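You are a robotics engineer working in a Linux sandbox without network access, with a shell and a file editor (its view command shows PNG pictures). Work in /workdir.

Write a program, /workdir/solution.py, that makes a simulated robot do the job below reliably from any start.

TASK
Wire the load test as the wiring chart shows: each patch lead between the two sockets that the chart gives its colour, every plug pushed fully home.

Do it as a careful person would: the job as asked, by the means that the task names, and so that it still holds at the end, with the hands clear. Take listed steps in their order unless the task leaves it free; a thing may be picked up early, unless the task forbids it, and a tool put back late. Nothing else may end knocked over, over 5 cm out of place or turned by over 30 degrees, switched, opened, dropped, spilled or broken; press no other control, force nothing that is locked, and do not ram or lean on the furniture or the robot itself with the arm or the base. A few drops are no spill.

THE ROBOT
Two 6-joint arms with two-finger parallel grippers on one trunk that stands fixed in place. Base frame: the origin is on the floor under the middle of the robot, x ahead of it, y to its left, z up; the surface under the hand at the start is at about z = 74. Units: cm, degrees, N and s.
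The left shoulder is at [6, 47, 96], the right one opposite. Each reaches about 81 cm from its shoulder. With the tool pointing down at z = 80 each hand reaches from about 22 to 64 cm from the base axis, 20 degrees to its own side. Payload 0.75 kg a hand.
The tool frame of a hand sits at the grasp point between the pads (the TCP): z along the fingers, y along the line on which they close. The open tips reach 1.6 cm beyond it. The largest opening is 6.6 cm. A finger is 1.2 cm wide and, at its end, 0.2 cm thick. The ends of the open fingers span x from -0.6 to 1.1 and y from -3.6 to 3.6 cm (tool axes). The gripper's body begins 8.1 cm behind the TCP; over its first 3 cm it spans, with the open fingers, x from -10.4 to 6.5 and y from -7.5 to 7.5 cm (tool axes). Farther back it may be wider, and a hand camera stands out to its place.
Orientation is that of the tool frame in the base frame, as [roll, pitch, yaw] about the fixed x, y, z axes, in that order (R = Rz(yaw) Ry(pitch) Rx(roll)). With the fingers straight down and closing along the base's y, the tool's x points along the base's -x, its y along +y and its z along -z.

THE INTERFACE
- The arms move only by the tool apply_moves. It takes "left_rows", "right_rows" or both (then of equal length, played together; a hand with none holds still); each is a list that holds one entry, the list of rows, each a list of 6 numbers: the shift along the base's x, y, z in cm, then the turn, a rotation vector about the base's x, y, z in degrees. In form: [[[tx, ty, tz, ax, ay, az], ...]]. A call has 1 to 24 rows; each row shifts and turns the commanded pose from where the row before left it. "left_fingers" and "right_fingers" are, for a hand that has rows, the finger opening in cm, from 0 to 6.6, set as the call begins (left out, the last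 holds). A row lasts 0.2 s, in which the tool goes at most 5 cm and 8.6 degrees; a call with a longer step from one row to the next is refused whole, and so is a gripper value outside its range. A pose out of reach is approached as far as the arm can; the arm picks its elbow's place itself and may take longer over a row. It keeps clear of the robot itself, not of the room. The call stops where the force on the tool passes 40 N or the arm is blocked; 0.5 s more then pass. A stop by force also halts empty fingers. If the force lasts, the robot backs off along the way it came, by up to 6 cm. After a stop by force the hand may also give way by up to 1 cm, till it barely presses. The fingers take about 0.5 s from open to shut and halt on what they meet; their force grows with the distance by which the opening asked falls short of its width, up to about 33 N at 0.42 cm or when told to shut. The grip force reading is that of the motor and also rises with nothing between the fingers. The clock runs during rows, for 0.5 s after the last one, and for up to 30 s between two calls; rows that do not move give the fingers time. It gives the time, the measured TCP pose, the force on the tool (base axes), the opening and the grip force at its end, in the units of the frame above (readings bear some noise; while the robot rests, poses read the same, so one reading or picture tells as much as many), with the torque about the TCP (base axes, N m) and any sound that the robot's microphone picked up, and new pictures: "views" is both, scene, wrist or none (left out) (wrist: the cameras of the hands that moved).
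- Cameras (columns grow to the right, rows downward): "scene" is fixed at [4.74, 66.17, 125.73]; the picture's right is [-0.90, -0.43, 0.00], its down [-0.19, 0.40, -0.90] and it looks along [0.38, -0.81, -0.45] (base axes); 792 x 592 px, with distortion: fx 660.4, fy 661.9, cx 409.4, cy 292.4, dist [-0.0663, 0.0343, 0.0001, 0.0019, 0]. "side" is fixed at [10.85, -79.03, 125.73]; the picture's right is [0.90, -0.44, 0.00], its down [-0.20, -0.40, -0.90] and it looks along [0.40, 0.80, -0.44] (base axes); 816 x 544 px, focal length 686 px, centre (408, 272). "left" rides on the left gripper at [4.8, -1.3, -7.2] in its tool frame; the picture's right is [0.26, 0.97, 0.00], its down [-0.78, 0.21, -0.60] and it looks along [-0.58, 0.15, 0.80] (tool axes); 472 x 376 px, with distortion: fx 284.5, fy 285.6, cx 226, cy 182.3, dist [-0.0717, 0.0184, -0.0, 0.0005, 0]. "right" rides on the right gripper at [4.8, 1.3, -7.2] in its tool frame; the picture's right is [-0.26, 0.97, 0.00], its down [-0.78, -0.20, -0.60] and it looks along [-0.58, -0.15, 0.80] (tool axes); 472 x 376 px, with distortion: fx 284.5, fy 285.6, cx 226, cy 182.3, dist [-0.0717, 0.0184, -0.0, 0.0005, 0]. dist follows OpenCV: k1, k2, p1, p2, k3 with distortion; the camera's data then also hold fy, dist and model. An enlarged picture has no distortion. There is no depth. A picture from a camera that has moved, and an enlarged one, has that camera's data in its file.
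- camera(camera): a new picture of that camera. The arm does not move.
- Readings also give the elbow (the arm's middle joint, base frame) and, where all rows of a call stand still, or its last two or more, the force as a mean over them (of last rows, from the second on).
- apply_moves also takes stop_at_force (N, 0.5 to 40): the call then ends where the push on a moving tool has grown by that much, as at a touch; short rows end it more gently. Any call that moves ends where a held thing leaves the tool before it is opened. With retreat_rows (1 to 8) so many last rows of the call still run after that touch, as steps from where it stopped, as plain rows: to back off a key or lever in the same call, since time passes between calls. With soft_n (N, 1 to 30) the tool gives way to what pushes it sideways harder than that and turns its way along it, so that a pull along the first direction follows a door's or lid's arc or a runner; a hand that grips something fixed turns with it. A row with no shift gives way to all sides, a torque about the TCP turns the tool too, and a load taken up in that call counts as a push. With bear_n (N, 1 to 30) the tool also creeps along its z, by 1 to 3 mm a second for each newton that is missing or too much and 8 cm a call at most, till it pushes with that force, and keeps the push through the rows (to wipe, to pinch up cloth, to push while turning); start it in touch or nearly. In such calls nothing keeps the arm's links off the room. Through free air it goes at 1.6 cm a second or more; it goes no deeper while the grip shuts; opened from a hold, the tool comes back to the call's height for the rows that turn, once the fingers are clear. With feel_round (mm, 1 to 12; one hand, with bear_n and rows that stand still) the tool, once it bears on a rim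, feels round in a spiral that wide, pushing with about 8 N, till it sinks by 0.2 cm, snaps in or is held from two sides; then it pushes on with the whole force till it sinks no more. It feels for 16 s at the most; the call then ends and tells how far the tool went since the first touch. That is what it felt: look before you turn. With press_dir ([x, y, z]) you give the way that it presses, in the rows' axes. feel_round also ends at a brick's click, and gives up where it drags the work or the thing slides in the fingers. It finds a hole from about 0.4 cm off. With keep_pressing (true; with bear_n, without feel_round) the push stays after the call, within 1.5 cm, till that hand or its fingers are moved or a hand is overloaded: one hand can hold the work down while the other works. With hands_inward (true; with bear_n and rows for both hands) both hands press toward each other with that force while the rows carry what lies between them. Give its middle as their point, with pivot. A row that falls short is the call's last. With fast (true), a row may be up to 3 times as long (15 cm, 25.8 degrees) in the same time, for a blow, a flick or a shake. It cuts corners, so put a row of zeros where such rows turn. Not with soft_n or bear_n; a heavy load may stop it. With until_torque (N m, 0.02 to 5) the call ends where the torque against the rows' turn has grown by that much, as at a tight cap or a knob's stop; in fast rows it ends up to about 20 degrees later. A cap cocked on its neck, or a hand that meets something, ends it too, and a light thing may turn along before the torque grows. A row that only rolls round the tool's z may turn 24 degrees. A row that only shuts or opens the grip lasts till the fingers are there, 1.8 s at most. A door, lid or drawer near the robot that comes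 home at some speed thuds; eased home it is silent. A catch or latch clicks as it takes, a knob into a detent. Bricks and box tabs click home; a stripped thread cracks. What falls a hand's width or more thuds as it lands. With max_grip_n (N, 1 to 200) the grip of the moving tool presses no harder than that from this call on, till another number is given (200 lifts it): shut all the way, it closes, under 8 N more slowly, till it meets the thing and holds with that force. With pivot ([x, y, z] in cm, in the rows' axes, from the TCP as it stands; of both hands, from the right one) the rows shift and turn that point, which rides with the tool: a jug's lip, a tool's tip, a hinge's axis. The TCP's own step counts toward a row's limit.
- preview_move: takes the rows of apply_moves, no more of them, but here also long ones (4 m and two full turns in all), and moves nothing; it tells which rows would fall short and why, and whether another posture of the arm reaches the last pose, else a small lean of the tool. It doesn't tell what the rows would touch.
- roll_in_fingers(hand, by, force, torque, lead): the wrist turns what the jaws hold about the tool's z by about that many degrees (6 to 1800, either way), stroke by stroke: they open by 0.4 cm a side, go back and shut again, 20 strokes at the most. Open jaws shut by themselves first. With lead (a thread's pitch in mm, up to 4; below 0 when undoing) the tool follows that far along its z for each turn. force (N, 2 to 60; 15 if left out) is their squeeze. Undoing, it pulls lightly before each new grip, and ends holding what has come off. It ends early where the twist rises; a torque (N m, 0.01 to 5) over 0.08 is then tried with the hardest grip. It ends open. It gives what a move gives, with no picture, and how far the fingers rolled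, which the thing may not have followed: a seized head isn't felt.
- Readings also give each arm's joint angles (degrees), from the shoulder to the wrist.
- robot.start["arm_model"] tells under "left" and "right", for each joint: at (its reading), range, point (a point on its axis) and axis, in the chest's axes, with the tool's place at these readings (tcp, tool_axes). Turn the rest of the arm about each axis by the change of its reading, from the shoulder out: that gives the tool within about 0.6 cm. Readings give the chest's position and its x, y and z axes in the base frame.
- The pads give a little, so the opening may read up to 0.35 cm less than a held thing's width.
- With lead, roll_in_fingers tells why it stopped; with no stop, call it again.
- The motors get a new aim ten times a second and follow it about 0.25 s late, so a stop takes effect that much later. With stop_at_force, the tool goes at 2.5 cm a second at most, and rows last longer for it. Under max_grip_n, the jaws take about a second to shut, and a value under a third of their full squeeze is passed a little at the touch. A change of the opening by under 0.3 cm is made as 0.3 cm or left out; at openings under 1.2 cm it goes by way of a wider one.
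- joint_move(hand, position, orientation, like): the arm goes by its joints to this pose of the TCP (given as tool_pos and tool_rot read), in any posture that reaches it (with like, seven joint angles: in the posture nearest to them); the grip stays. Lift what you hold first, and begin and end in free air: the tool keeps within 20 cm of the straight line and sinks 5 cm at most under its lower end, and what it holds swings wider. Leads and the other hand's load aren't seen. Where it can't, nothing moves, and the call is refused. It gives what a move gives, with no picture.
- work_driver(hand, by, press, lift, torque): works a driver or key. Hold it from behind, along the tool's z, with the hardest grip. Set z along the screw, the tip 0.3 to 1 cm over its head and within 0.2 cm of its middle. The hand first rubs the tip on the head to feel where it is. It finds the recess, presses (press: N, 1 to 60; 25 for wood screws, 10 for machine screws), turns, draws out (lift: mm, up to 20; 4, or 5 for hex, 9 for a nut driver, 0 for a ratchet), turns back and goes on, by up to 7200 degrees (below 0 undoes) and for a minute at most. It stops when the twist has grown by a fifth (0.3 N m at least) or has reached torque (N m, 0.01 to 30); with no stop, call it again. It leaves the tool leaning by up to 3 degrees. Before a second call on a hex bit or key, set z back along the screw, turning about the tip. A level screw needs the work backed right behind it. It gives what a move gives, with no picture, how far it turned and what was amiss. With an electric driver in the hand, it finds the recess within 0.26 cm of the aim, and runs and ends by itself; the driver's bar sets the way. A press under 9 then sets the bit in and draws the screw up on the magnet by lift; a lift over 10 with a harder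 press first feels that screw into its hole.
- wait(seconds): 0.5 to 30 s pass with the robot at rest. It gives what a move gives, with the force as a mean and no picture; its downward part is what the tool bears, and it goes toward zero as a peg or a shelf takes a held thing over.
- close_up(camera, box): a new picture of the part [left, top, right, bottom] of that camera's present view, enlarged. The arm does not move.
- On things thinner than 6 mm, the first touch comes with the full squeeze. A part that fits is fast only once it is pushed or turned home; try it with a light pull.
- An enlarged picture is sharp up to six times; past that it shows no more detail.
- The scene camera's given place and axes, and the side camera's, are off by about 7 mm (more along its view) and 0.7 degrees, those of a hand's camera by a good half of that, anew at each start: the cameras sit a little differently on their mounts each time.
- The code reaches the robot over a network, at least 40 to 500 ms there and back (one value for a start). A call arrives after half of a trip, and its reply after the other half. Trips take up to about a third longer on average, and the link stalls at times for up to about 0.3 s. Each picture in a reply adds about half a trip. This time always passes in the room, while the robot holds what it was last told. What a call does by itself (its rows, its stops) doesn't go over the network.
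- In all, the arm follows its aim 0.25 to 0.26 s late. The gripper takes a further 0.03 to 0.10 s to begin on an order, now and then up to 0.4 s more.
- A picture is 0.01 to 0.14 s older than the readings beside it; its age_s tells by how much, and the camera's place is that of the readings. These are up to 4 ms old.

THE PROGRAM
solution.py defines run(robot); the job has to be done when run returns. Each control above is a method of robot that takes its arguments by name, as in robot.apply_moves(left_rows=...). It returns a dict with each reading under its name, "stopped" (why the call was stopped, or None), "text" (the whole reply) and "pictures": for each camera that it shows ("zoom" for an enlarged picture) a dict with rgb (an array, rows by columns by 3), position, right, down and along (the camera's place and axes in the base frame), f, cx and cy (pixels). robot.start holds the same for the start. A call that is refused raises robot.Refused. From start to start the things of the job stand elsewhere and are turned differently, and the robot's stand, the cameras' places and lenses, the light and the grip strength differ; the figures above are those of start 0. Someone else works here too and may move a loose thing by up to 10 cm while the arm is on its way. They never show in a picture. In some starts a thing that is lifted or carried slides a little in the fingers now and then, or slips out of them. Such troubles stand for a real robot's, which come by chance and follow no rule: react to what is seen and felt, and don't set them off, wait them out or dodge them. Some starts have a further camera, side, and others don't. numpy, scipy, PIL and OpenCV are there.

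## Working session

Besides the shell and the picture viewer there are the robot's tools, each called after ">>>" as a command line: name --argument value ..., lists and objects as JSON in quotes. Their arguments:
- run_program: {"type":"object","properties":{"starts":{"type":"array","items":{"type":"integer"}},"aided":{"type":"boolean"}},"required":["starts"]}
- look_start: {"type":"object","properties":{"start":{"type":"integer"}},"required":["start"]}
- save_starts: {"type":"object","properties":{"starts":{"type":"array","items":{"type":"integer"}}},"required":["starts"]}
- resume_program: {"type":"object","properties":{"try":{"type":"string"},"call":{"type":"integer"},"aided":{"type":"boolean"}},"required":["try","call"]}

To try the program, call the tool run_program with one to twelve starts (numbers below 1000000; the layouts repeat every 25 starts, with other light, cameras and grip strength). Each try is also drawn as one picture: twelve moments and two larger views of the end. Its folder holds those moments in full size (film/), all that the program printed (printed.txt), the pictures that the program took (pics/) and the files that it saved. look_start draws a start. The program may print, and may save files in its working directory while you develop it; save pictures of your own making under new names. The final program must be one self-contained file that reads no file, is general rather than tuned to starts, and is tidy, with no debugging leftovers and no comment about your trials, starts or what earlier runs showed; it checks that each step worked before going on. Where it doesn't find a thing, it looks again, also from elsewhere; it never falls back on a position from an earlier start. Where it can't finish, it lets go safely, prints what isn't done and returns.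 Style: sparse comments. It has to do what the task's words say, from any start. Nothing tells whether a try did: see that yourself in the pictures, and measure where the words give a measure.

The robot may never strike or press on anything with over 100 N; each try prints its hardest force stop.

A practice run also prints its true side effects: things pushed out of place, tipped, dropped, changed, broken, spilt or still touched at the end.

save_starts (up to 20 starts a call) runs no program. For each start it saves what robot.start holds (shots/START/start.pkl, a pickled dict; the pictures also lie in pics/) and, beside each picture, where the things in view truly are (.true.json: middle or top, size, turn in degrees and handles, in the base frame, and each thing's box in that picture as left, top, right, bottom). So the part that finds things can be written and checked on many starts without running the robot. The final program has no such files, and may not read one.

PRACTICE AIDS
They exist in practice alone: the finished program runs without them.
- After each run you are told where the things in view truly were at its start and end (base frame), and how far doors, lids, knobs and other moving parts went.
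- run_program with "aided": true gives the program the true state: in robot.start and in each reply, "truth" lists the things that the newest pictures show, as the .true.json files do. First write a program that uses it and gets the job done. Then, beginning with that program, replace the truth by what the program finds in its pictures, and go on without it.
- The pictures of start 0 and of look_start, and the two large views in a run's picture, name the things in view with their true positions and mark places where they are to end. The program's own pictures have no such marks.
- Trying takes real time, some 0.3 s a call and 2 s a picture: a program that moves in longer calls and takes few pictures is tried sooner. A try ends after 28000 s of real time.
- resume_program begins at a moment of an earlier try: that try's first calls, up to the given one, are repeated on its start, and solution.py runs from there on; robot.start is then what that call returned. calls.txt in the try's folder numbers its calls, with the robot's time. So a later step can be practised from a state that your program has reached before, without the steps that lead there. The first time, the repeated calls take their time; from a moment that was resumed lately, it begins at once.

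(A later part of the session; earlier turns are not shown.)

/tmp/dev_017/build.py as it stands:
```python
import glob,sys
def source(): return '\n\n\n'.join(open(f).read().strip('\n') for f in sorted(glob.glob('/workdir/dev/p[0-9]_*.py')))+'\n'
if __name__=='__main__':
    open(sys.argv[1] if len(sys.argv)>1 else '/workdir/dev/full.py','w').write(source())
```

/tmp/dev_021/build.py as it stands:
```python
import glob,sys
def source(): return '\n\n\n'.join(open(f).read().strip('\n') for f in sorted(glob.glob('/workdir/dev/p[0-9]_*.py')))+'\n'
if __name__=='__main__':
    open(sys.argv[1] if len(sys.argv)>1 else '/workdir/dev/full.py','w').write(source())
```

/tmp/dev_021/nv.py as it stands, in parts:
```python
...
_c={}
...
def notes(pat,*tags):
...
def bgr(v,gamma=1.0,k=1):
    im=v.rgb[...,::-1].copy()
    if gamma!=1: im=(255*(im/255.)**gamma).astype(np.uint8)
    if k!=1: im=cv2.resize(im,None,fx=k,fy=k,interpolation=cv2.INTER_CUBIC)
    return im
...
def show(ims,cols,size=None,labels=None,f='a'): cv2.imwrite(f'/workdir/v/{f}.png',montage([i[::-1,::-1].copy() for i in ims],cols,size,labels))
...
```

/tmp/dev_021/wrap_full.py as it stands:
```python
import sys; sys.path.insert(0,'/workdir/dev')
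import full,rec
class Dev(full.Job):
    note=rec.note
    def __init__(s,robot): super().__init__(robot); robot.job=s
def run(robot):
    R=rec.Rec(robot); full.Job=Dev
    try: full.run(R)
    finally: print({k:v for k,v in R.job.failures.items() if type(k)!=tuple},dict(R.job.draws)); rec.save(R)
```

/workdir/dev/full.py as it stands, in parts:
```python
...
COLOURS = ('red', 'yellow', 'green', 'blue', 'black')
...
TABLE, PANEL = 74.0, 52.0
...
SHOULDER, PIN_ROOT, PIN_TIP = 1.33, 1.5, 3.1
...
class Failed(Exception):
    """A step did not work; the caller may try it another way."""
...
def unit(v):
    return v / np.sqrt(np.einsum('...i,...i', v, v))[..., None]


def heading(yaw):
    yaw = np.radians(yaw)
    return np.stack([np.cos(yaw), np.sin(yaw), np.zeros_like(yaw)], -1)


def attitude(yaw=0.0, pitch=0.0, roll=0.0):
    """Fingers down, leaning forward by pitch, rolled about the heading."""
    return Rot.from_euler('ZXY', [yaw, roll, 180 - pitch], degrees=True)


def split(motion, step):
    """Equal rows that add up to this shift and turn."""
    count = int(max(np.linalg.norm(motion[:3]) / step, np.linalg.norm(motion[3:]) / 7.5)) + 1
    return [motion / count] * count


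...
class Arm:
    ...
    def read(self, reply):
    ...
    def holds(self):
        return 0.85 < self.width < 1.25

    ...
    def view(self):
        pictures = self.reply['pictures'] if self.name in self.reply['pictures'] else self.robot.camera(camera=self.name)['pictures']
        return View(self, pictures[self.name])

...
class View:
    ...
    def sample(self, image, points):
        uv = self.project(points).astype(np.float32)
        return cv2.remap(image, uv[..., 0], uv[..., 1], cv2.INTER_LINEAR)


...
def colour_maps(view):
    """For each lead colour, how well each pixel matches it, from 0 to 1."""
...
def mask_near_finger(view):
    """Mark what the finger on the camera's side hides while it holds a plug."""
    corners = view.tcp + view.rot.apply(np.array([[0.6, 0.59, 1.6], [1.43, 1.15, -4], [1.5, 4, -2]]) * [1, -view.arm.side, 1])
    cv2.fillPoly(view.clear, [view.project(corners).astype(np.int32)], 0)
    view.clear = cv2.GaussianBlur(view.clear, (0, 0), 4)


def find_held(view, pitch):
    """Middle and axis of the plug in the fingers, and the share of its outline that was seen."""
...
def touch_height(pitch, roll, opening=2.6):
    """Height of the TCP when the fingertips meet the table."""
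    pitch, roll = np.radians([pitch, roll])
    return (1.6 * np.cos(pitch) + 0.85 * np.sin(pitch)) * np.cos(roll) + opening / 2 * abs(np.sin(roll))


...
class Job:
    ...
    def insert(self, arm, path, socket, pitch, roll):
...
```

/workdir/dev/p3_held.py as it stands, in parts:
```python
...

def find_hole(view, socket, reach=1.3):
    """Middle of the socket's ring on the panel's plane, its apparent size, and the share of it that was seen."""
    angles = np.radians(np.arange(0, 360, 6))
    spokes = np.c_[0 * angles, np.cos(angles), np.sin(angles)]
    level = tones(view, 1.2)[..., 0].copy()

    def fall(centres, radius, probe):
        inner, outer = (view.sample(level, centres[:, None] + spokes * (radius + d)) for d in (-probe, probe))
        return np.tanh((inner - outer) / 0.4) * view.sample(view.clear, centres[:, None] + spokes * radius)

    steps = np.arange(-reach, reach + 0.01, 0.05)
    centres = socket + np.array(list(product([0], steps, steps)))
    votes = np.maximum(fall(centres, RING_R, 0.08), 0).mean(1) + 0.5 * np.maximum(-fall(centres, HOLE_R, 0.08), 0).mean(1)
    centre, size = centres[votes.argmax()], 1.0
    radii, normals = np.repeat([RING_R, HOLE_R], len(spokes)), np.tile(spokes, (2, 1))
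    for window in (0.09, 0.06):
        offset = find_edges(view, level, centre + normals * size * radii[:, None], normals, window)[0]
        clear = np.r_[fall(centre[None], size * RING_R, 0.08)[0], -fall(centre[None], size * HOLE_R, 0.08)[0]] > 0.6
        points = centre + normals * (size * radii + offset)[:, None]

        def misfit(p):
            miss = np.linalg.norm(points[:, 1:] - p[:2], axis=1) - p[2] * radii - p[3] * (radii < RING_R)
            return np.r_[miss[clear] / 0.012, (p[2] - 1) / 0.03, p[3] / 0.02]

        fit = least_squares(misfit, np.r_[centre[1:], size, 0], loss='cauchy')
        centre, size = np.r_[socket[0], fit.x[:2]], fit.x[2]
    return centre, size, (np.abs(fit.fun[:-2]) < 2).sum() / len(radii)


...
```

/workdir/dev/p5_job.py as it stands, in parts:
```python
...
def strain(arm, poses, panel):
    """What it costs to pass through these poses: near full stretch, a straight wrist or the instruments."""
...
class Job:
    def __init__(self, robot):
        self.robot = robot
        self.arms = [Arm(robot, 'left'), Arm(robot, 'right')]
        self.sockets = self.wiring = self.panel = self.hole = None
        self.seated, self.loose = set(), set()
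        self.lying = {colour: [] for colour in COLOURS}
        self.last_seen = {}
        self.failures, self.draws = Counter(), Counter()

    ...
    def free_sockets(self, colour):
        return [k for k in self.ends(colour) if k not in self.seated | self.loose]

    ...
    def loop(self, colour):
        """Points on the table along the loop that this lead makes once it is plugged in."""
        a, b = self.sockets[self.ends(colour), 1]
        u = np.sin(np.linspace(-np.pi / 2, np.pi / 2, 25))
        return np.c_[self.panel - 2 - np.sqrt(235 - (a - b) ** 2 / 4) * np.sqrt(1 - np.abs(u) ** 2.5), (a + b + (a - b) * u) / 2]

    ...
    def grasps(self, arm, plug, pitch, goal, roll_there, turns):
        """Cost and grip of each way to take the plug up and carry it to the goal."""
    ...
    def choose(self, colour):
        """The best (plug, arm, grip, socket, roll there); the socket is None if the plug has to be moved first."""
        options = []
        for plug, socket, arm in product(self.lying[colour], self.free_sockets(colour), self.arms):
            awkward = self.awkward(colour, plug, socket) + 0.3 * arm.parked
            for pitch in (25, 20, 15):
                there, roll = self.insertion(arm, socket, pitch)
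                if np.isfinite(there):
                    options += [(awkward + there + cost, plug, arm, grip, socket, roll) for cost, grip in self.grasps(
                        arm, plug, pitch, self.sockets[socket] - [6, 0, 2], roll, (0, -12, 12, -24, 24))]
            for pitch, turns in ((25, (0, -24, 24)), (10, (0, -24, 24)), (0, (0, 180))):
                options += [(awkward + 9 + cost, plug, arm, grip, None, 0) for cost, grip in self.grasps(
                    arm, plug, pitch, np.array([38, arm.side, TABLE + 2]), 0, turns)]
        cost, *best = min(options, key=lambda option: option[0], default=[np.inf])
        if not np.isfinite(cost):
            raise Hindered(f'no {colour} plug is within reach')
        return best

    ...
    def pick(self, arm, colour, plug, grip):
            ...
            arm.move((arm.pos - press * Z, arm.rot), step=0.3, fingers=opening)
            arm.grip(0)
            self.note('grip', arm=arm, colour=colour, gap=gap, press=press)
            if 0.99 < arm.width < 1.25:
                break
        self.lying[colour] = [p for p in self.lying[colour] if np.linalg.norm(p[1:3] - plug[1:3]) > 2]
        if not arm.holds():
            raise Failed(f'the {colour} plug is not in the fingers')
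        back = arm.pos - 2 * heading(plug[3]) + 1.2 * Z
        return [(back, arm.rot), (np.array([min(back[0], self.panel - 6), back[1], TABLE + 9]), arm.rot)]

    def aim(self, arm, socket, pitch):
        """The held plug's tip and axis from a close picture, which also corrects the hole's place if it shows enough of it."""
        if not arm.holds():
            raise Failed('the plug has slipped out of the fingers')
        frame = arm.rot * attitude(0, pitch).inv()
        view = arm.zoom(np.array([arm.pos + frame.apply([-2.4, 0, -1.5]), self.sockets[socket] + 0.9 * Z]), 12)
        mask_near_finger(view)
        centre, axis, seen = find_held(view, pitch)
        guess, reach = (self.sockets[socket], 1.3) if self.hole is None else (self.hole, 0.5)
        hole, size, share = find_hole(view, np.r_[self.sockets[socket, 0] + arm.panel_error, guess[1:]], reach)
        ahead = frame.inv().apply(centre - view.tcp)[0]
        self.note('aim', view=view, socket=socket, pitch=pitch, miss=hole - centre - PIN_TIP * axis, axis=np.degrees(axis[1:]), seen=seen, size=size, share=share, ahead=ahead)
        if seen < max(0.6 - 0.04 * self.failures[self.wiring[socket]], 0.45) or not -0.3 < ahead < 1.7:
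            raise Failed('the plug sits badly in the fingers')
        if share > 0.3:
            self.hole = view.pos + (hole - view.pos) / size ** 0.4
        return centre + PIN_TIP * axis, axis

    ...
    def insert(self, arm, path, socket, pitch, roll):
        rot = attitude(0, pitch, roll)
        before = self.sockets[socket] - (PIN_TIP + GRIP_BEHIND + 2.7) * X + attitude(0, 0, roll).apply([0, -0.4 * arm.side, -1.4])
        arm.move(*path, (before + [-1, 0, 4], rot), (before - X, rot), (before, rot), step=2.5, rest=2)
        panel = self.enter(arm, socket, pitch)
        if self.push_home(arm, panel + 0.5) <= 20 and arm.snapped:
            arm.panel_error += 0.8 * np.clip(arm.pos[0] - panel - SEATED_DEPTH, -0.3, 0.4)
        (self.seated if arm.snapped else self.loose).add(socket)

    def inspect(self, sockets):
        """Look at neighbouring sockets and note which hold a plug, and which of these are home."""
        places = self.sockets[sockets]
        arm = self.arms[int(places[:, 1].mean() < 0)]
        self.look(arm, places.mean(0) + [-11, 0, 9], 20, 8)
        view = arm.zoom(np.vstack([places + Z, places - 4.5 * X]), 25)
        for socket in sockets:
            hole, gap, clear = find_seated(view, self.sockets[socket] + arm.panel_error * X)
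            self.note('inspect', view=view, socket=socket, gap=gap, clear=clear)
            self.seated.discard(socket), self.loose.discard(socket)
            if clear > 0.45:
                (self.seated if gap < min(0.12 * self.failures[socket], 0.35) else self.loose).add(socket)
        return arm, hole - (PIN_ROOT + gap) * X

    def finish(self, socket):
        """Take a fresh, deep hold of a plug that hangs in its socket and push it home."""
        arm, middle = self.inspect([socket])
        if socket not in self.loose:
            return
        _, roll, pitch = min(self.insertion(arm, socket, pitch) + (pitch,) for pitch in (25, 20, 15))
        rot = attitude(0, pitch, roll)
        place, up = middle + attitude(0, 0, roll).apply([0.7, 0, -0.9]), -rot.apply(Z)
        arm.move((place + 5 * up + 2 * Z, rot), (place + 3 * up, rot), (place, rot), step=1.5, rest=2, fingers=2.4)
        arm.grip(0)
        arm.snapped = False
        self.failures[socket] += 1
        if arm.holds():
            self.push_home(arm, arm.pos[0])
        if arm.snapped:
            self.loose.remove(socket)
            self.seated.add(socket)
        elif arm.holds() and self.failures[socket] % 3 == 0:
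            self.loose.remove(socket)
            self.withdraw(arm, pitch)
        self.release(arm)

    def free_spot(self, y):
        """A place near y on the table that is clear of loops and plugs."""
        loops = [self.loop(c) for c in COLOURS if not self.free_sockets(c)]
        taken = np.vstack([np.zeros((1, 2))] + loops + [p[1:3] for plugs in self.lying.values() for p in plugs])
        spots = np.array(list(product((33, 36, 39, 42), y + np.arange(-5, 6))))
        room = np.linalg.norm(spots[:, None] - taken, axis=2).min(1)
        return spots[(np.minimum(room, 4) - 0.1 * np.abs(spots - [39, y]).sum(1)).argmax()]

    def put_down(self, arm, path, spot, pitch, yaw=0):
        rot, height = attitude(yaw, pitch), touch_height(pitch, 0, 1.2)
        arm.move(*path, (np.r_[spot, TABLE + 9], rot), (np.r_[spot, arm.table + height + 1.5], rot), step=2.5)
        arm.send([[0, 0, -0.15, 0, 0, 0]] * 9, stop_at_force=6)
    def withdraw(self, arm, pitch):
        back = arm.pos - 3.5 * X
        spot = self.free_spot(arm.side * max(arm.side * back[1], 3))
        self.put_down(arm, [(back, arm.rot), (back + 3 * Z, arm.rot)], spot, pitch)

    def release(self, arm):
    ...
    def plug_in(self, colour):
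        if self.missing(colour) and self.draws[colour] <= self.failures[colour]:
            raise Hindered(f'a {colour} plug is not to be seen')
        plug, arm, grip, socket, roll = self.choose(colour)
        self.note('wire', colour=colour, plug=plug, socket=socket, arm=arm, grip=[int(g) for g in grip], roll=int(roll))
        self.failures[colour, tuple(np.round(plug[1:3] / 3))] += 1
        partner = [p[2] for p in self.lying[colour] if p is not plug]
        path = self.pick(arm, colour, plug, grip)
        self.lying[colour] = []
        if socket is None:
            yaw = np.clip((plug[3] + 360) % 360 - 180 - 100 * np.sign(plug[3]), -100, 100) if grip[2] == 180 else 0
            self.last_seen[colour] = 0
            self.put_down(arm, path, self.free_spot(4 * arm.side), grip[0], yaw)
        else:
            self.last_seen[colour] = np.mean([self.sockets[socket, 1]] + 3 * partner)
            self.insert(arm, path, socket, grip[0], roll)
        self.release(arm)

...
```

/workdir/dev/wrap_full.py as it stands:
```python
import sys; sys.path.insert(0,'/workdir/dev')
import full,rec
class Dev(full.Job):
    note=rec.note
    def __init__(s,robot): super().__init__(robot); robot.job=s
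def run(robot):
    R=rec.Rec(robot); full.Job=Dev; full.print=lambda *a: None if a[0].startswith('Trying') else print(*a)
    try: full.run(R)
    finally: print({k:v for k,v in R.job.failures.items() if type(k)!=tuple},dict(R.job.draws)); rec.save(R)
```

```bash
cd /workdir; python3 dev/sm.py '024_start123' -a 2>/dev/null | cut -c1-220; python3 - <<'E'
import sys; sys.path.insert(0,'dev')
from nv import *
for n in notes('024_start123'):
    if 100<n['n']<260 and 'view' in n: print(n['n'],n['tag'],end='; ')
E
```

```text
== 024_start123 clean 0
14 gre(0.8 43,-4,-1) s8 r 25,0,0,0 a a P18+
36 gre(0.8 42,-1,54) s7 r 25,0,0,0 !!something is in way of green D1.4(34,-17>28,-18) D1.8(33,-16>28,-19)
55 gre(0.8 30,-8,91) s7 r 25,0,0,0 a a P20+
77 yel(0.9 44,19,4) s4 l 25,0,0,-20 a a P18+
100 yel(0.9 43,21,55) s1 l 25,0,0,0 a a P20+
121 red(1.0 37,10,-11) s0 l 25,0,0,0 way0.6/-2.0S a a a P24-
147 I0:0.23,0.90 P24-
161 I0:0.18,0.90 P24-
175 I0:0.21,0.90
178 red(1.0 39,7,-65) s2 l 25,0,0,0 a a P20+
200 bla(1.0 37,-12,-8) s3 l 25,-10,0,0 a a65 P20+
225 bla(0.8 39,-11,-62) s5 r 25,0,0,0 a a P20+
250 blu(0.9 48,-11,-6) s6 r 25,0,0,0 a a P20+
272 blu(0.8 48,-15,-15) s9 r 25,0,0,0 way1.1/-0.5S !!other leads lie too near blue D2.6(35,-15>29,-6)
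286 blu(0.9 48,-15,-21) s9 r 25,0,0,0 way1.4/-0.5S !!other leads lie too near blue D1.3(35,-18>31,-22) D1.3(35,-18>31,-22) D1.3(34,-18>37,-28) D2.0(34,-16>28,-10)
303 blu(0.9 35,-20,-102) s9 r 25,0,0,0 a a P20+ I0:0.20,0.89 I2:0.18,0.90 I7:0.00,0.89
340 I2:0.18,0.91 P20-
353 I7:0.00,0.89 P24-
368
371 I0:0.18,0.90 I1:0.09,0.88
386 I1:0.13,0.89 P24-
402 I1:0.17,0.89 P24-
417 I1:0.23,0.89 I0:0.20,0.90 I1:0.31,0.88
430 I1:0.20,0.89 I0:0.22,0.90 I1:0.15,0.88
101 examine; 102 hover; 107 aim; 109 aim; 122 examine; 123 hover; 125 slid; 129 aim; 131 aim; 133 aim; 149 inspect; 163 inspect; 177 inspect; 178 search; 179 examine; 180 hover; 185 aim; 187 aim; 201 examine; 202 hover; 203 hover; 209 aim; 211 aim; 225 search; 226 examine; 227 hover; 233 aim; 235 aim; 249 search; 250 search; 251 examine; 252 hover; 257 aim; 259 aim; 
```

```bash
cd /workdir; python3 dev/nv.py 024_start123 122,123,125,129,133,149 3 420
```

```text
(no output)
```

View /workdir/v/a.png

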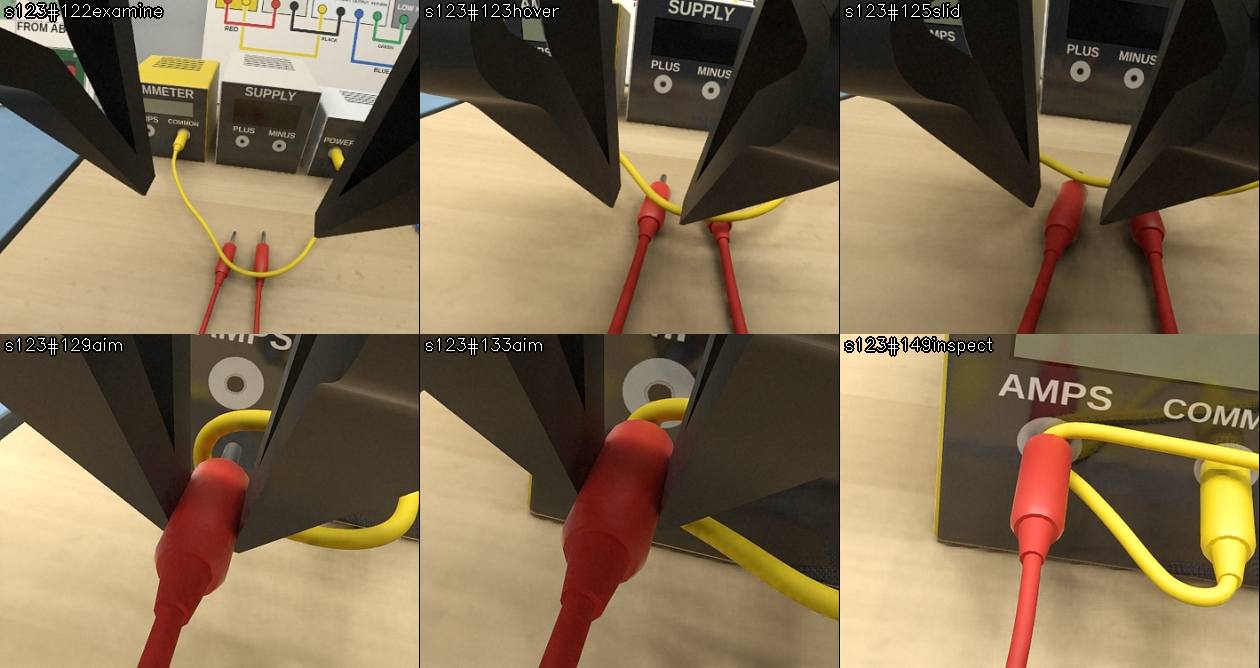

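```bash
cd /workdir; cat > /tmp/hook.py <<'E'
import sys; sys.path.insert(0,'/workdir/dev')
import nv
from nv import *
res=[]
for run in sorted(glob.glob('/workdir/runs/02[124]_*')):
    d=run.split('/')[-1]; colour=None
    for n in notes(d):
        if n['tag']=='wire': colour=n['colour']
        if n['tag']=='state': job=n.get('job')
        if n['tag']=='aim':
            v=n['view']; v.clear=np.ones(v.rgb.shape[:2],np.float32); mask_near_finger(v)
            c,ax,seen=find_held(v,n['pitch']) if 0 else (None,None,None)
            frame=v.rot*attitude(0,n['pitch']).inv()
            axis=unit(np.r_[1,np.radians(n['axis'])])
            centre=v.tcp+frame.apply([n['ahead'],0,-1.4])
            maps=colour_maps(v)
            st=np.array(list(product(np.linspace(1.4,4.0,14),np.linspace(-.45,.45,5))))
            pts=centre+st[:,:1]*axis+st[:,1:]*Y
            val={k:float(v.sample(m*v.clear,pts[None]).mean()) for k,m in maps.items() if k not in(colour,'black')}
            k=max(val,key=val.get)
            res.append((val[k],k,n['id'],colour,round(n['miss'][0],1),bgr(v,.8) if val[k]>.02 else None))
    nv._c.clear()
res.sort(key=lambda r:-r[0])
print(len(res))
for r in res[:24]: print('%.2f'%r[0],*r[1:5])
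show([r[5] for r in res[:20] if r[5] is not None],5,(250,200),[r[2]+' %.2f'%r[0] for r in res[:20]])
E
python3 /tmp/hook.py
```

```text
585
0.62 yellow 021s10#228 black 1.8
0.40 red 024s124#174 yellow 2.9
0.39 red 021s9#314 yellow 1.1
0.26 yellow 024s123#133 red 1.1
0.22 yellow 024s123#209 black 3.0
0.20 yellow 024s123#131 red 1.3
0.19 green 021s11#356 blue 1.3
0.16 blue 024s123#63 green 2.8
0.16 green 021s12#228 blue 3.5
0.11 red 024s124#178 yellow 1.0
0.09 yellow 021s10#359 black 1.5
0.09 red 024s124#176 yellow 1.6
0.06 red 024s101#49 green 3.6
0.05 blue 022s16#187 black 1.2
0.04 blue 024s123#65 green 1.3
0.04 red 021s10#388 black 1.1
0.04 blue 022s16#185 black 2.2
0.03 blue 022s17#178 black 1.4
0.03 yellow 024s102#116 red 1.2
0.02 blue 022s17#174 black 1.8
0.02 red 024s120#164 black 1.1
0.02 blue 022s17#176 black 1.3
0.02 blue 022s17#199 black 1.3
0.01 blue 024s122#162 black 3.3
```

View /workdir/v/a.png

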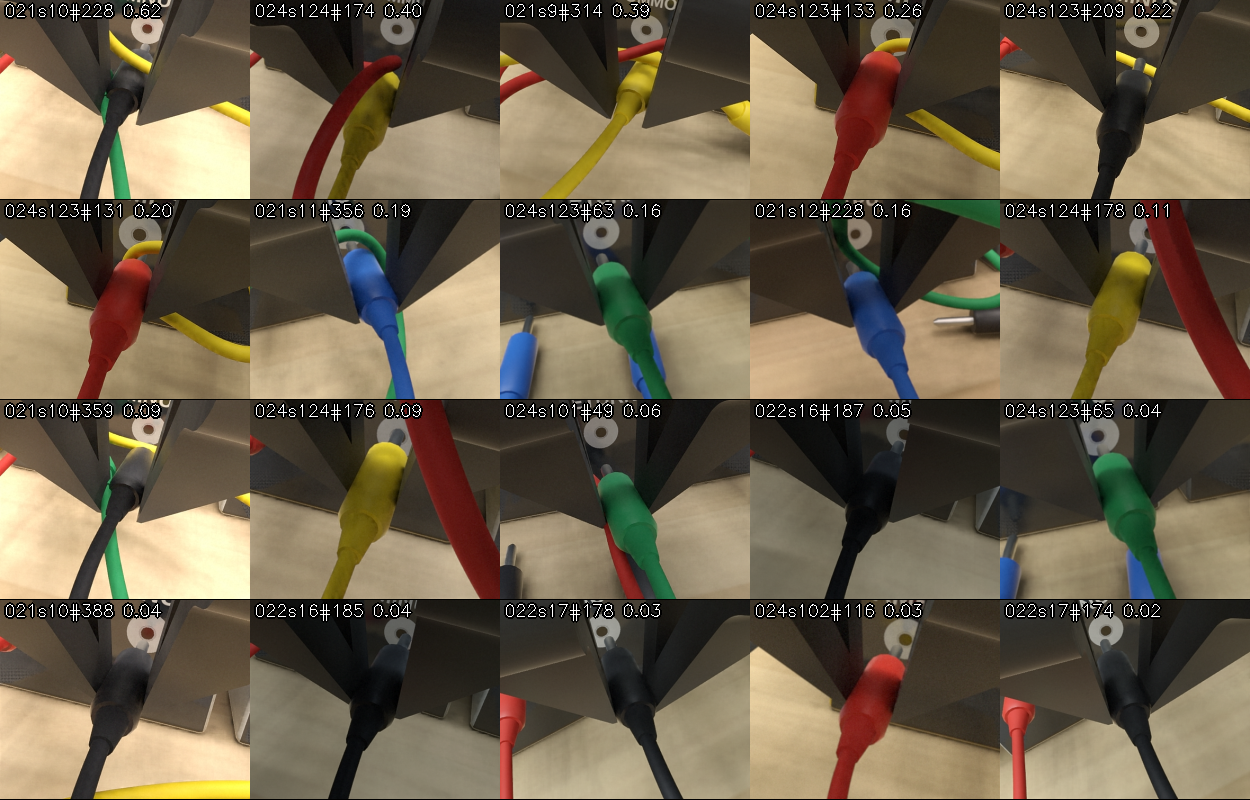

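```bash
cd /workdir; cat > /tmp/hook2.py <<'E'
import sys; sys.path.insert(0,'/workdir/dev')
import nv
from nv import *
ims=[];labs=[]
for d,k in (('021_start10',228),('024_start124',174),('021_start9',314),('021_start11',356),('021_start12',228)):
    N=[n for n in notes(d) if n['n']<k]
    e=[n for n in N if n['tag']=='examine'][-1]; w=[n for n in N if n['tag']=='way'][-1]; h=[n for n in N if n['tag'] in('hover','slid')][-1]
    print(d,e['colour'],e['plug'],{a:w[a] for a in('cost','along','spanned')})
    ims+=[(bgr(e['view'],.8),bgr(h['view'],.8))]; labs+=[e['id']]
    nv._c.clear()
show([i[0] for i in ims]+[i[1] for i in ims],5,(280,224),labs*2)
E
python3 /tmp/hook2.py
```

```text
021_start10 black [ 0.85 43.1   0.46 21.2 ] {'cost': np.float64(1.1761853881180286), 'along': np.float64(-3.5), 'spanned': False}
024_start124 yellow [ 0.75 37.67 28.42 11.4 ] {'cost': np.float64(1.0461058616638184), 'along': np.float64(0.5), 'spanned': True}
021_start9 yellow [ 0.67 35.93 12.86 28.4 ] {'cost': np.float64(0.8788711410015821), 'along': np.float64(-3.5), 'spanned': True}
021_start11 blue [  0.72  34.77 -25.73 -77.6 ] {'cost': np.float64(0.5464916506898589), 'along': np.float64(0.0), 'spanned': True}
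021_start12 blue [  0.77  38.22 -16.04  25.6 ] {'cost': np.float64(1.2696937695145607), 'along': np.float64(1.5), 'spanned': True}
```

View /workdir/v/a.png

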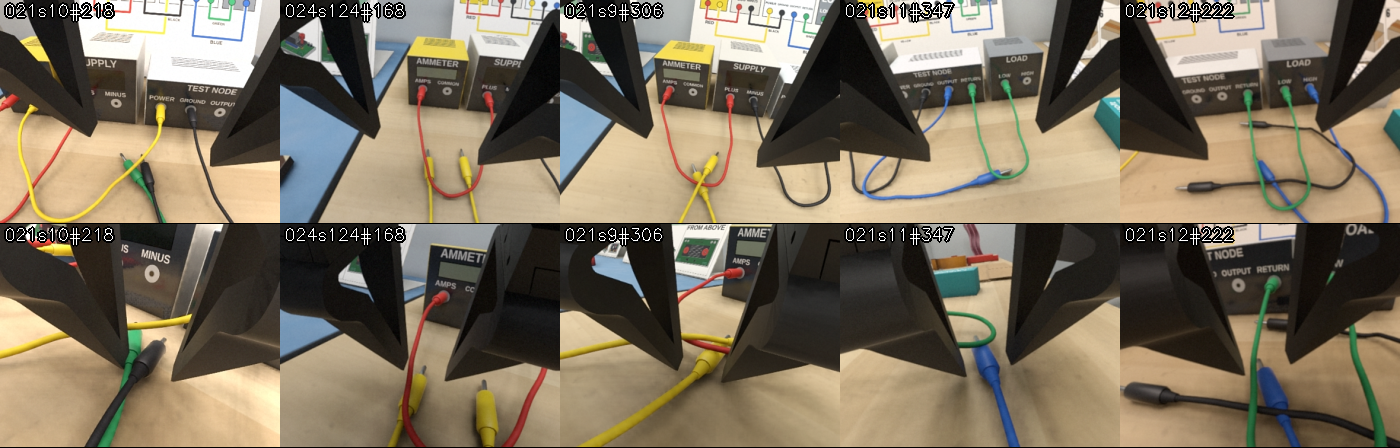

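```bash
cd /workdir; python3 dev/sm.py '021*' '022*' '024*' -a 2>/dev/null | grep -E "==|S |S$| D[0-9-]" | grep -v "^== -a" | sed -E 's/ [lr] [0-9,-]+//' | cut -c1-150 | awk '/^==/{h=$2;next}{print h, $0}' | sed 's/_start/s/' | head -70
```

```text
021s0 86 yel(0.7 50,18,30) s4 way1.5/0.0 !!something is in way of yellow D2.5(34,14>31,25)
021s0 274 blu(0.8 43,-31,-58) s9 way0.3/0.0S !!other leads lie too near blue D2.6(35,-14>30,-4)
021s10 185 bla(0.6 47,-0,4) s3 way1.6/-4.0S !!other leads lie too near black D2.2(34,-3>30,1)
021s10 203 bla(0.6 44,3,18) s3 way4.2/-3.5S !!other leads lie too near black D1.8(34,-6>30,-10) D1.8(34,-6>30,-10)
021s10 366 gre(0.8 44,9,49) s7 way0.9/2.5S !!other leads lie too near green D2.6(33,-5>25,-13)
021s10 400 gre(0.9 39,-19,-21) s8 way3.6/0.5S !!other leads lie too near green D2.6(28,-4>25,6)
021s11 168 yel(0.7 43,6,44) s1 way1.1/3.0S !!other leads lie too near yellow D2.4(34,-8>30,-15)
021s11 335 blu(0.9 42,-40,-61) s9 way0.4/0.0S !!other leads lie too near blue D2.6(35,-23>30,-13)
021s11 346 blu(0.7 35,-26,-78) s9 way0.5/0.0S a a P20+ I4:0.31,0.30
021s12 70 red(0.9 38,11,3) s0 way2.2/0.0 !!other leads lie too near red D2.4(33,6>25,-2)
021s12 209 blu(0.9 44,-20,3) s6 way3.8/1.0 !!other leads lie too near blue D-inf(43,-27>41,-23) D2.1(34,-23>30,-16)
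021s12 221 blu(0.8 38,-16,26) s6 way1.3/1.5S a65 a P18+
021s8 159 bla(0.7 39,-14,-70) s5 way0.3/-1.0S !!other leads lie too near black D2.4(33,2>30,12)
021s9 123 red(0.8 40,-10,-102) s2 !!something is in way of red D1.6(40,-1>36,6) D2.3(37,8>29,16)
021s9 164 yel(0.9 39,17,-14) s1 way0.7/1.5S !!other leads lie too near yellow D2.8(28,20>25,10)
021s9 196 blu(0.8 42,-17,39) s6 way0.8/2.5S !!other leads lie too near blue D2.4(34,-26>29,-24)
021s9 226 !!a black is not to be seen D2.7(25,-15>25,-26)
021s9 244 !!a black is not to be seen D2.7(31,-17>26,-8)
021s9 262 bla(0.7 38,-17,26) s5 way0.4/1.5S a a P18+
021s9 305 yel(0.7 36,13,28) s1 way0.9/-3.5S a>2.6 !!plug sits badly in fingers
021s9 322 yel(0.6 45,15,-30) s1 !!yellow is not where it was D2.9(36,22>25,19)
022s13 116 gre(0.9 40,-5,-23) s8 way1.7/-3.5 !!other leads lie too near green D2.7(31,-1>25,-10)
022s13 193 red(0.8 47,15,14) s0 way2.1/-3.5 !!other leads lie too near red D2.3(34,7>31,17)
022s14 107 red(0.9 41,12,19) s0 way1.0/3.0S !!other leads lie too near red D2.7(28,8>25,18)
022s14 216 blu(0.9 44,-24,14) s9 way0.5/0.0S !!other leads lie too near blue D2.8(28,-24>25,-13)
022s14 249 blu(0.7 42,-15,38) s6 way1.1/-4.0S !!other leads lie too near blue D2.4(34,-24>28,-22)
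022s15 139 red(0.9 48,15,13) s0 way1.6/-2.5S !!other leads lie too near red D2.5(33,8>31,19)
022s15 254 blu(0.9 43,-29,-54) s9 way0.3/0.0S !!other leads lie too near blue D2.5(34,-14>31,-4)
022s17 133 red(0.9 46,16,21) s0 way1.1/0.0S !!other leads lie too near red D2.5(33,8>30,18)
022s17 211 blu(1.0 41,-24,-23) s6 way0.4/0.0S !!other leads lie too near blue D2.6(28,-19>25,-8)
022s17 245 blu(0.7 37,-16,35) s6 way1.3/0.0S a>1.7 a P20+
022s18 86 blu(1.0 43,-20,-21) s9 way0.3/0.0S !!other leads lie too near blue D2.8(28,-11>25,-0)
022s18 96 gre(0.9 46,2,20) s8 !!something is in way of green D2.6(31,2>25,11)
022s18 220 blu(1.0 34,-15,-52) s9 way0.4/0.0S a a P18+
024s101 197 bla(0.9 47,1,6) s3 !!something is in way of black D2.9(31,-2>25,8)
024s102 216 blu(1.0 43,-23,-28) s9 way0.4/0.0S !!other leads lie too near blue D2.8(28,-16>25,-26)
024s102 227 blu(0.9 42,-26,9) s9 way0.4/0.5S a ah24 P20+
024s102 249 blu(0.7 41,-16,42) s6 way0.7/-2.0S !!other leads lie too near blue D2.4(33,-27>29,-23)
024s103 73 yel(0.9 40,28,6) s4 way0.8/0.0S !!other leads lie too near yellow D2.6(26,27>26,16)
024s103 107 yel(0.8 40,21,-41) s4 way1.3/-1.0S !!other leads lie too near yellow D2.5(34,33>29,24)
024s103 240 blu(0.8 44,-18,20) s9 way0.5/0.0S !!other leads lie too near blue D2.7(28,-20>26,-9)
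024s103 252 blu(0.9 40,-18,-18) s9 way0.4/0.0S a a P20+
024s120 199 blu(0.8 41,-14,-30) s6 way0.4/0.0S !!other leads lie too near blue D2.6(28,-6>25,4)
024s120 211 blu(0.9 31,-11,-53) s9 way0.5/0.0S a a P20+
024s120 233 blu(0.8 38,-5,46) s6 way0.8/3.0S a>-0.6 !!plug sits badly in fingers
024s120 246 blu(0.9 41,1,23) s6 way0.4/0.5S a a P20+
024s121 171 !!no black is within reach D2.6(33,-5>31,-16)
024s121 206 blu(0.9 47,-24,14) s6 way0.5/0.0S !!other leads lie too near blue D2.8(31,-29>26,-19)
024s121 218 blu(1.0 41,-28,-21) s9 way0.4/0.0S a a P20+
024s121 240 blu(0.9 47,-19,13) s6 way0.7/0.5 !!something is in way of blue D2.5(34,-25>31,-15)
024s121 261 blu(1.0 40,-9,51) s6 way0.6/0.0S a a P20+
024s122 220 blu(0.9 46,-19,18) s6 way0.4/0.0S !!other leads lie too near blue D2.5(33,-25>30,-15)
024s122 233 blu(1.0 37,-13,66) s6 way0.5/0.0S a a a P20+
024s123 36 gre(0.8 42,-1,54) s7 !!something is in way of green D1.4(34,-17>28,-18) D1.8(33,-16>28,-19)
024s123 121 red(1.0 37,10,-11) s0 way0.6/-2.0S a a a P24-
024s123 272 blu(0.8 48,-15,-15) s9 way1.1/-0.5S !!other leads lie too near blue D2.6(35,-15>29,-6)
024s123 286 blu(0.9 48,-15,-21) s9 way1.4/-0.5S !!other leads lie too near blue D1.3(35,-18>31,-22) D1.3(35,-18>31,-22) D1.3(34,-18>37,-28) D2.0(34,-16>28,-10
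024s124 156 gre(0.9 44,5,35) s8 way0.9/-3.0S !!other leads lie too near green D2.8(28,1>25,-10)
024s124 166 yel(0.8 38,28,11) s1 way1.0/0.5S a62 a a P20+
024s124 191 yel(0.7 46,20,-22) s4 way0.6/-2.5S !!other leads lie too near yellow D2.5(33,27>30,16)
024s124 249 gre(0.9 36,4,82) s7 way0.4/0.0S a>-0.2 a>-0.2 a>-0.2 P18+
024s219 148 yel(0.7 41,-3,-102) s4 !!something is in way of yellow D1.6(40,-3>29,-0) D1.6(40,-3>29,-0) D1.6(40,-3>29,-0) D1.6(40,-3>29,-0) I1:0.00,0.91
024s219 229 bla(0.8 38,-21,-17) s3 way2.3/-2.0S !!other leads lie too near black D2.6(25,-18>25,-7)
024s219 390 yel(0.8 35,-9,-59) s4 way2.8/-4.0 !!other leads lie too near yellow D1.7(34,-6>28,4) D1.7(34,-6>28,4) I1:0.09,0.91
```

```bash
cd /workdir; python3 - <<'E'
import re
p='dev/p5_job.py'; s=open(p).read()
s=s.replace("""        self.seated, self.loose = set(), set()
""","""        self.seated, self.loose, self.heard = set(), set(), set()
""")
s=s.replace("""        back = arm.pos - 2 * heading(plug[3]) + 1.2 * Z
""","""        # Backing away first keeps the pin from hooking a cable that lies over it.
        back = arm.pos - (3.2 - min(along, 0) if abs(plug[3]) < 105 else 2) * heading(plug[3]) + 1.2 * Z
""")
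s=s.replace("""        if share > 0.3:
            self.hole""","""        if hole[0] - centre[0] < PIN_TIP + 1.6 and hooked(view, centre, axis, self.wiring[socket]):
            raise Failed('another lead hangs on the pin')
        if share > 0.3:
            self.hole""")
s=s.replace("""        (self.seated if arm.snapped else self.loose).add(socket)

""","""        self.record_push(arm, socket)

    def record_push(self, arm, socket):
        self.loose.add(socket)
        if arm.snapped:
            self.loose.remove(socket)
            self.seated.add(socket)
            self.heard.add(socket)

""")
s=s.replace("""                (self.seated if gap < min(0.12 * self.failures[socket], 0.35) else self.loose).add(socket)
""","""                doubt = min(0.12 * self.failures[socket], 0.35 if socket in self.heard else 0.05)
                (self.seated if gap < doubt else self.loose).add(socket)
""")
s=s.replace("""        if arm.snapped:
            self.loose.remove(socket)
            self.seated.add(socket)
        elif arm.holds() and self.failures[socket] % 3 == 0:
            self.loose.remove(socket)
            self.withdraw(arm, pitch)
""","""        self.record_push(arm, socket)
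        if socket in self.loose and arm.holds() and self.failures[socket] >= 3:
            self.failures[socket] = 0
            self.loose.remove(socket)
            self.heard.discard(socket)
            self.withdraw(arm, pitch)
""")
open(p,'w').write(s)
p='dev/p3_held.py'; s=open(p).read()
s=s.replace('''def find_hole(view''','''def hooked(view, centre, axis, colour):
    """Whether the cable of another lead lies across the held plug's pin."""
    steps = np.array(list(product(np.linspace(PIN_ROOT, PIN_TIP + 0.8, 14), np.linspace(-0.45, 0.45, 5))))
    points = centre + steps @ [axis, Y]
    return any(view.sample(likeness * view.clear, points[None]).mean() > 0.15
               for other, likeness in colour_maps(view).items() if other not in (colour, 'black'))


def find_hole(view''',1)
open(p,'w').write(s)
E
python3 dev/build.py; python3 dev/sm.py '024_start219' -a 2>/dev/null | cut -c1-170 | sed -E 's/(D[0-9.]+\([^)]*\)) \1( \1)*/\1*/'
```

```text
== 024_start219 clean 0
18 red(0.9 43,6,-17) s0 l 25,0,0,0 a a P18+
41 red(0.9 44,-0,-31) s2 l 25,0,0,-15 a a P14+
62 gre(0.9 44,-17,33) s8 r 25,0,0,0 a a P20+
89 gre(0.9 42,-13,70) s7 r 25,0,0,0 a a P20+
111 yel(0.9 38,18,51) s1 l 25,0,0,0 !!yellow is not where it was
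113 yel(1.0 37,16,73) s1 l 25,0,0,0 a a P18+
134 yel(0.8 41,12,101) sNone l 25,-5,0,0
148 yel(0.7 41,-3,-102) s4 r 15,10,12,0 !!something is in way of yellow D1.6(40,-3>29,-0)* I1:0.00,0.91
174
177 yel(0.8 42,3,-80) sNone l 25,0,0,0
187 yel(0.7 42,6,-11) s4 r 25,10,0,0 w0.70 w0.73 !!yellow is not in fingers
202 yel(0.8 34,2,-158) sNone l 0,0,180,0 w0.29 w0.26 !!yellow is not in fingers
214 yel(0.7 42,7,-25) s4 r 25,10,24,0 w0.70 w0.70 !!yellow is not in fingers
229 bla(0.8 38,-21,-17) s3 r 25,0,0,0 way2.3/-2.0S !!other leads lie too near black D2.6(25,-18>25,-7)
239 blu(1.0 40,-34,-3) s6 r 25,0,0,0 a a P18+
261 blu(0.9 40,-38,-62) s9 r 25,0,0,0 a a P20+
284 bla(0.9 35,-16,-51) s3 r 25,0,0,0 a a P20+
307 bla(1.0 33,-20,-85) s5 r 25,0,0,0 a a a P20+
332 yel(0.7 34,1,-161) sNone l 0,0,180,0 w0.29 w0.26 !!yellow is not in fingers
343 yel(0.8 43,5,-37) s4 r 25,10,24,0 ah13 ah11>1.4 ah12 ah10>1.4 ah12>1.5 ah11 ah11>1.7 !!plug sits badly in fingers
373 yel(0.6 38,-6,-87) s4 r 15,5,0,0 way0.6/2.5 w0.91 w0.99 a54 a60>-1.3 !!plug sits badly in fingers
390 yel(0.8 35,-9,-59) s4 r 25,0,0,0 way2.8/-4.0 !!other leads lie too near yellow D1.7(34,-6>28,4)* I1:0.09,0.91
405 I1:0.06,0.91 P24-
420
423 yel(0.9 36,-8,-66) s4 r 25,0,0,0 way1.7/-4.0 w0.31 w0.26 !!yellow is not in fingers
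436 yel(0.7 36,-7,-76) s4 r 25,5,0,0 way0.7/1.5 a>-0.7 !!plug sits badly in fingers
451 yel(0.8 37,-8,-49) s4 r 25,0,0,0 a>-0.3 a>-0.4 !!plug sits badly in fingers
467 yel(0.7 35,-8,-81) s4 r 25,0,0,0 way1.1/2.0 a a a a a a58 a65 !!pin cannot be lined up
494 yel(0.7 35,-7,-55) s4 r 25,0,0,0 way0.6/2.0 a>-0.7 !!plug sits badly in fingers
508 yel(0.7 38,-9,-32) s4 r 25,0,0,0 way0.5/1.0 a a a a a65 P18+
```

```bash
cd /workdir; python3 dev/nv.py 024_start219 examine 5 290 5:30; python3 - <<'E'
import sys; sys.path.insert(0,'/workdir/dev')
from nv import *
N=[n for n in notes('024_start219','examine') if n['colour']=='yellow']
show([bgr(n['view'],.8) for n in N[:15]],5,(290,230),[n['id'][3:] for n in N])
E
```

```text
(no output)
```

View /workdir/v/a.png

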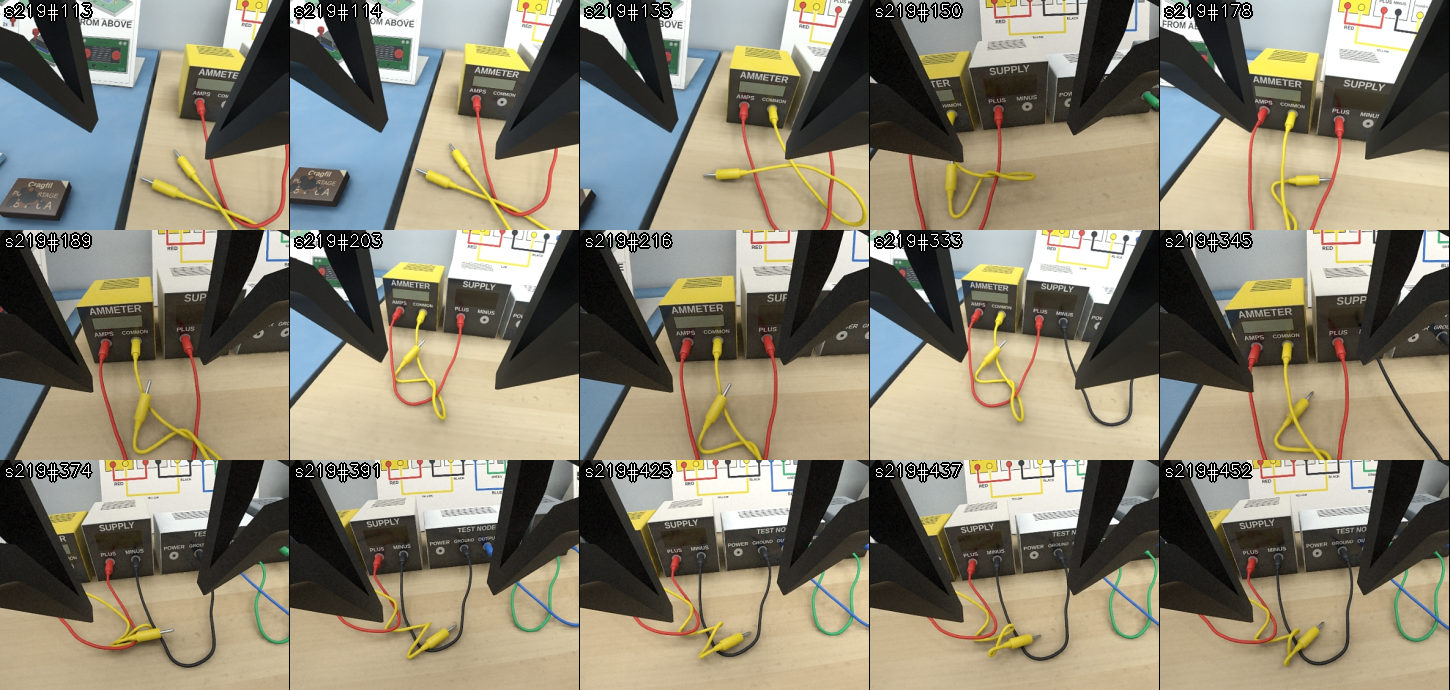

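```bash
cd /workdir; python3 - <<'E'
p='dev/p5_job.py'; s=open(p).read()
s=s.replace('''"""The best (plug, arm, grip, socket, roll there); the socket is None if the plug has to be moved first."""''','''"""The best (plug, arm, grip, socket, roll there); the roll is None if the plug has to be laid elsewhere first."""''')
s=s.replace("""            for pitch, turns in ((25, (0, -24, 24)), (10, (0, -24, 24)), (0, (0, 180))):
                options += [(awkward + 9 + cost, plug, arm, grip, None, 0) for cost, grip in self.grasps(
                    arm, plug, pitch, np.array([38, arm.side, TABLE + 2]), 0, turns)]
""","""            spot = np.array([36, arm.side * max(arm.side * self.sockets[socket, 1], 0), TABLE + 2])
            for pitch, turns in ((25, (0, -24, 24)), (10, (0, -24, 24)), (0, (0, 180))):
                options += [(awkward + 9 + cost, plug, arm, grip, socket, None)
                            for cost, grip in self.grasps(arm, plug, pitch, spot, 0, turns)]
""")
s=s.replace('''    def free_spot(self, y):
        """A place near y on the table that is clear of loops and plugs."""
        loops = [self.loop(c) for c in COLOURS if not self.free_sockets(c)]
        taken = np.vstack([np.zeros((1, 2))] + loops + [p[1:3] for plugs in self.lying.values() for p in plugs])
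        spots = np.array(list(product((33, 36, 39, 42), y + np.arange(-5, 6))))
        room = np.linalg.norm(spots[:, None] - taken, axis=2).min(1)
        return spots[(np.minimum(room, 4) - 0.1 * np.abs(spots - [39, y]).sum(1)).argmax()]

    def put_down(self, arm, path, spot, pitch, yaw=0):
        rot, height = attitude(yaw, pitch), touch_height(pitch, 0, 1.2)
''','''    def free_spot(self, arm, y, rot):
        """A place on the table near y, within the arm's reach, that is clear of loops and plugs."""
        loops = [self.loop(c) for c in COLOURS if not self.free_sockets(c)]
        taken = np.vstack([np.zeros((1, 2))] + loops + [p[1:3] for plugs in self.lying.values() for p in plugs])
        spots = np.array(list(product((33, 36, 39, 42), arm.side * max(arm.side * y, 0) + np.arange(-5, 6))))
        room = np.linalg.norm(spots[:, None] - taken, axis=2).min(1)
        effort = [min(strain(arm, [(np.r_[spot, TABLE + 2], rot)], self.panel), 9) for spot in spots]
        return spots[(np.minimum(room, 4) - 0.15 * np.abs(spots - [38, y]).sum(1) - effort).argmax()]

    def put_down(self, arm, path, y, pitch, yaw=0):
        rot, height = attitude(yaw, pitch), touch_height(pitch, 0, 1.2)
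        spot = self.free_spot(arm, y, rot)
''')
s=s.replace("""        spot = self.free_spot(arm.side * max(arm.side * back[1], 3))
        self.put_down(arm, [(back, arm.rot), (back + 3 * Z, arm.rot)], spot, pitch)
""","""        self.put_down(arm, [(back, arm.rot), (back + 3 * Z, arm.rot)], back[1], pitch)
""")
s=s.replace("grip=[int(g) for g in grip], roll=int(roll))","grip=[int(g) for g in grip], roll=roll if roll is None else int(roll))")
s=s.replace("""        if socket is None:
            yaw""","""        if roll is None:
            yaw""")
s=s.replace("""            self.last_seen[colour] = 0
            self.put_down(arm, path, self.free_spot(4 * arm.side), grip[0], yaw)
""","""            self.put_down(arm, path, self.sockets[socket, 1], grip[0], yaw)
            self.last_seen[colour] = arm.pos[1]
""")
open(p,'w').write(s)
E
python3 dev/build.py; cp dev/wrap_full.py solution.py; python3 -c "import sys; sys.path.insert(0,'dev'); import full"
```

```text
(no output)
```

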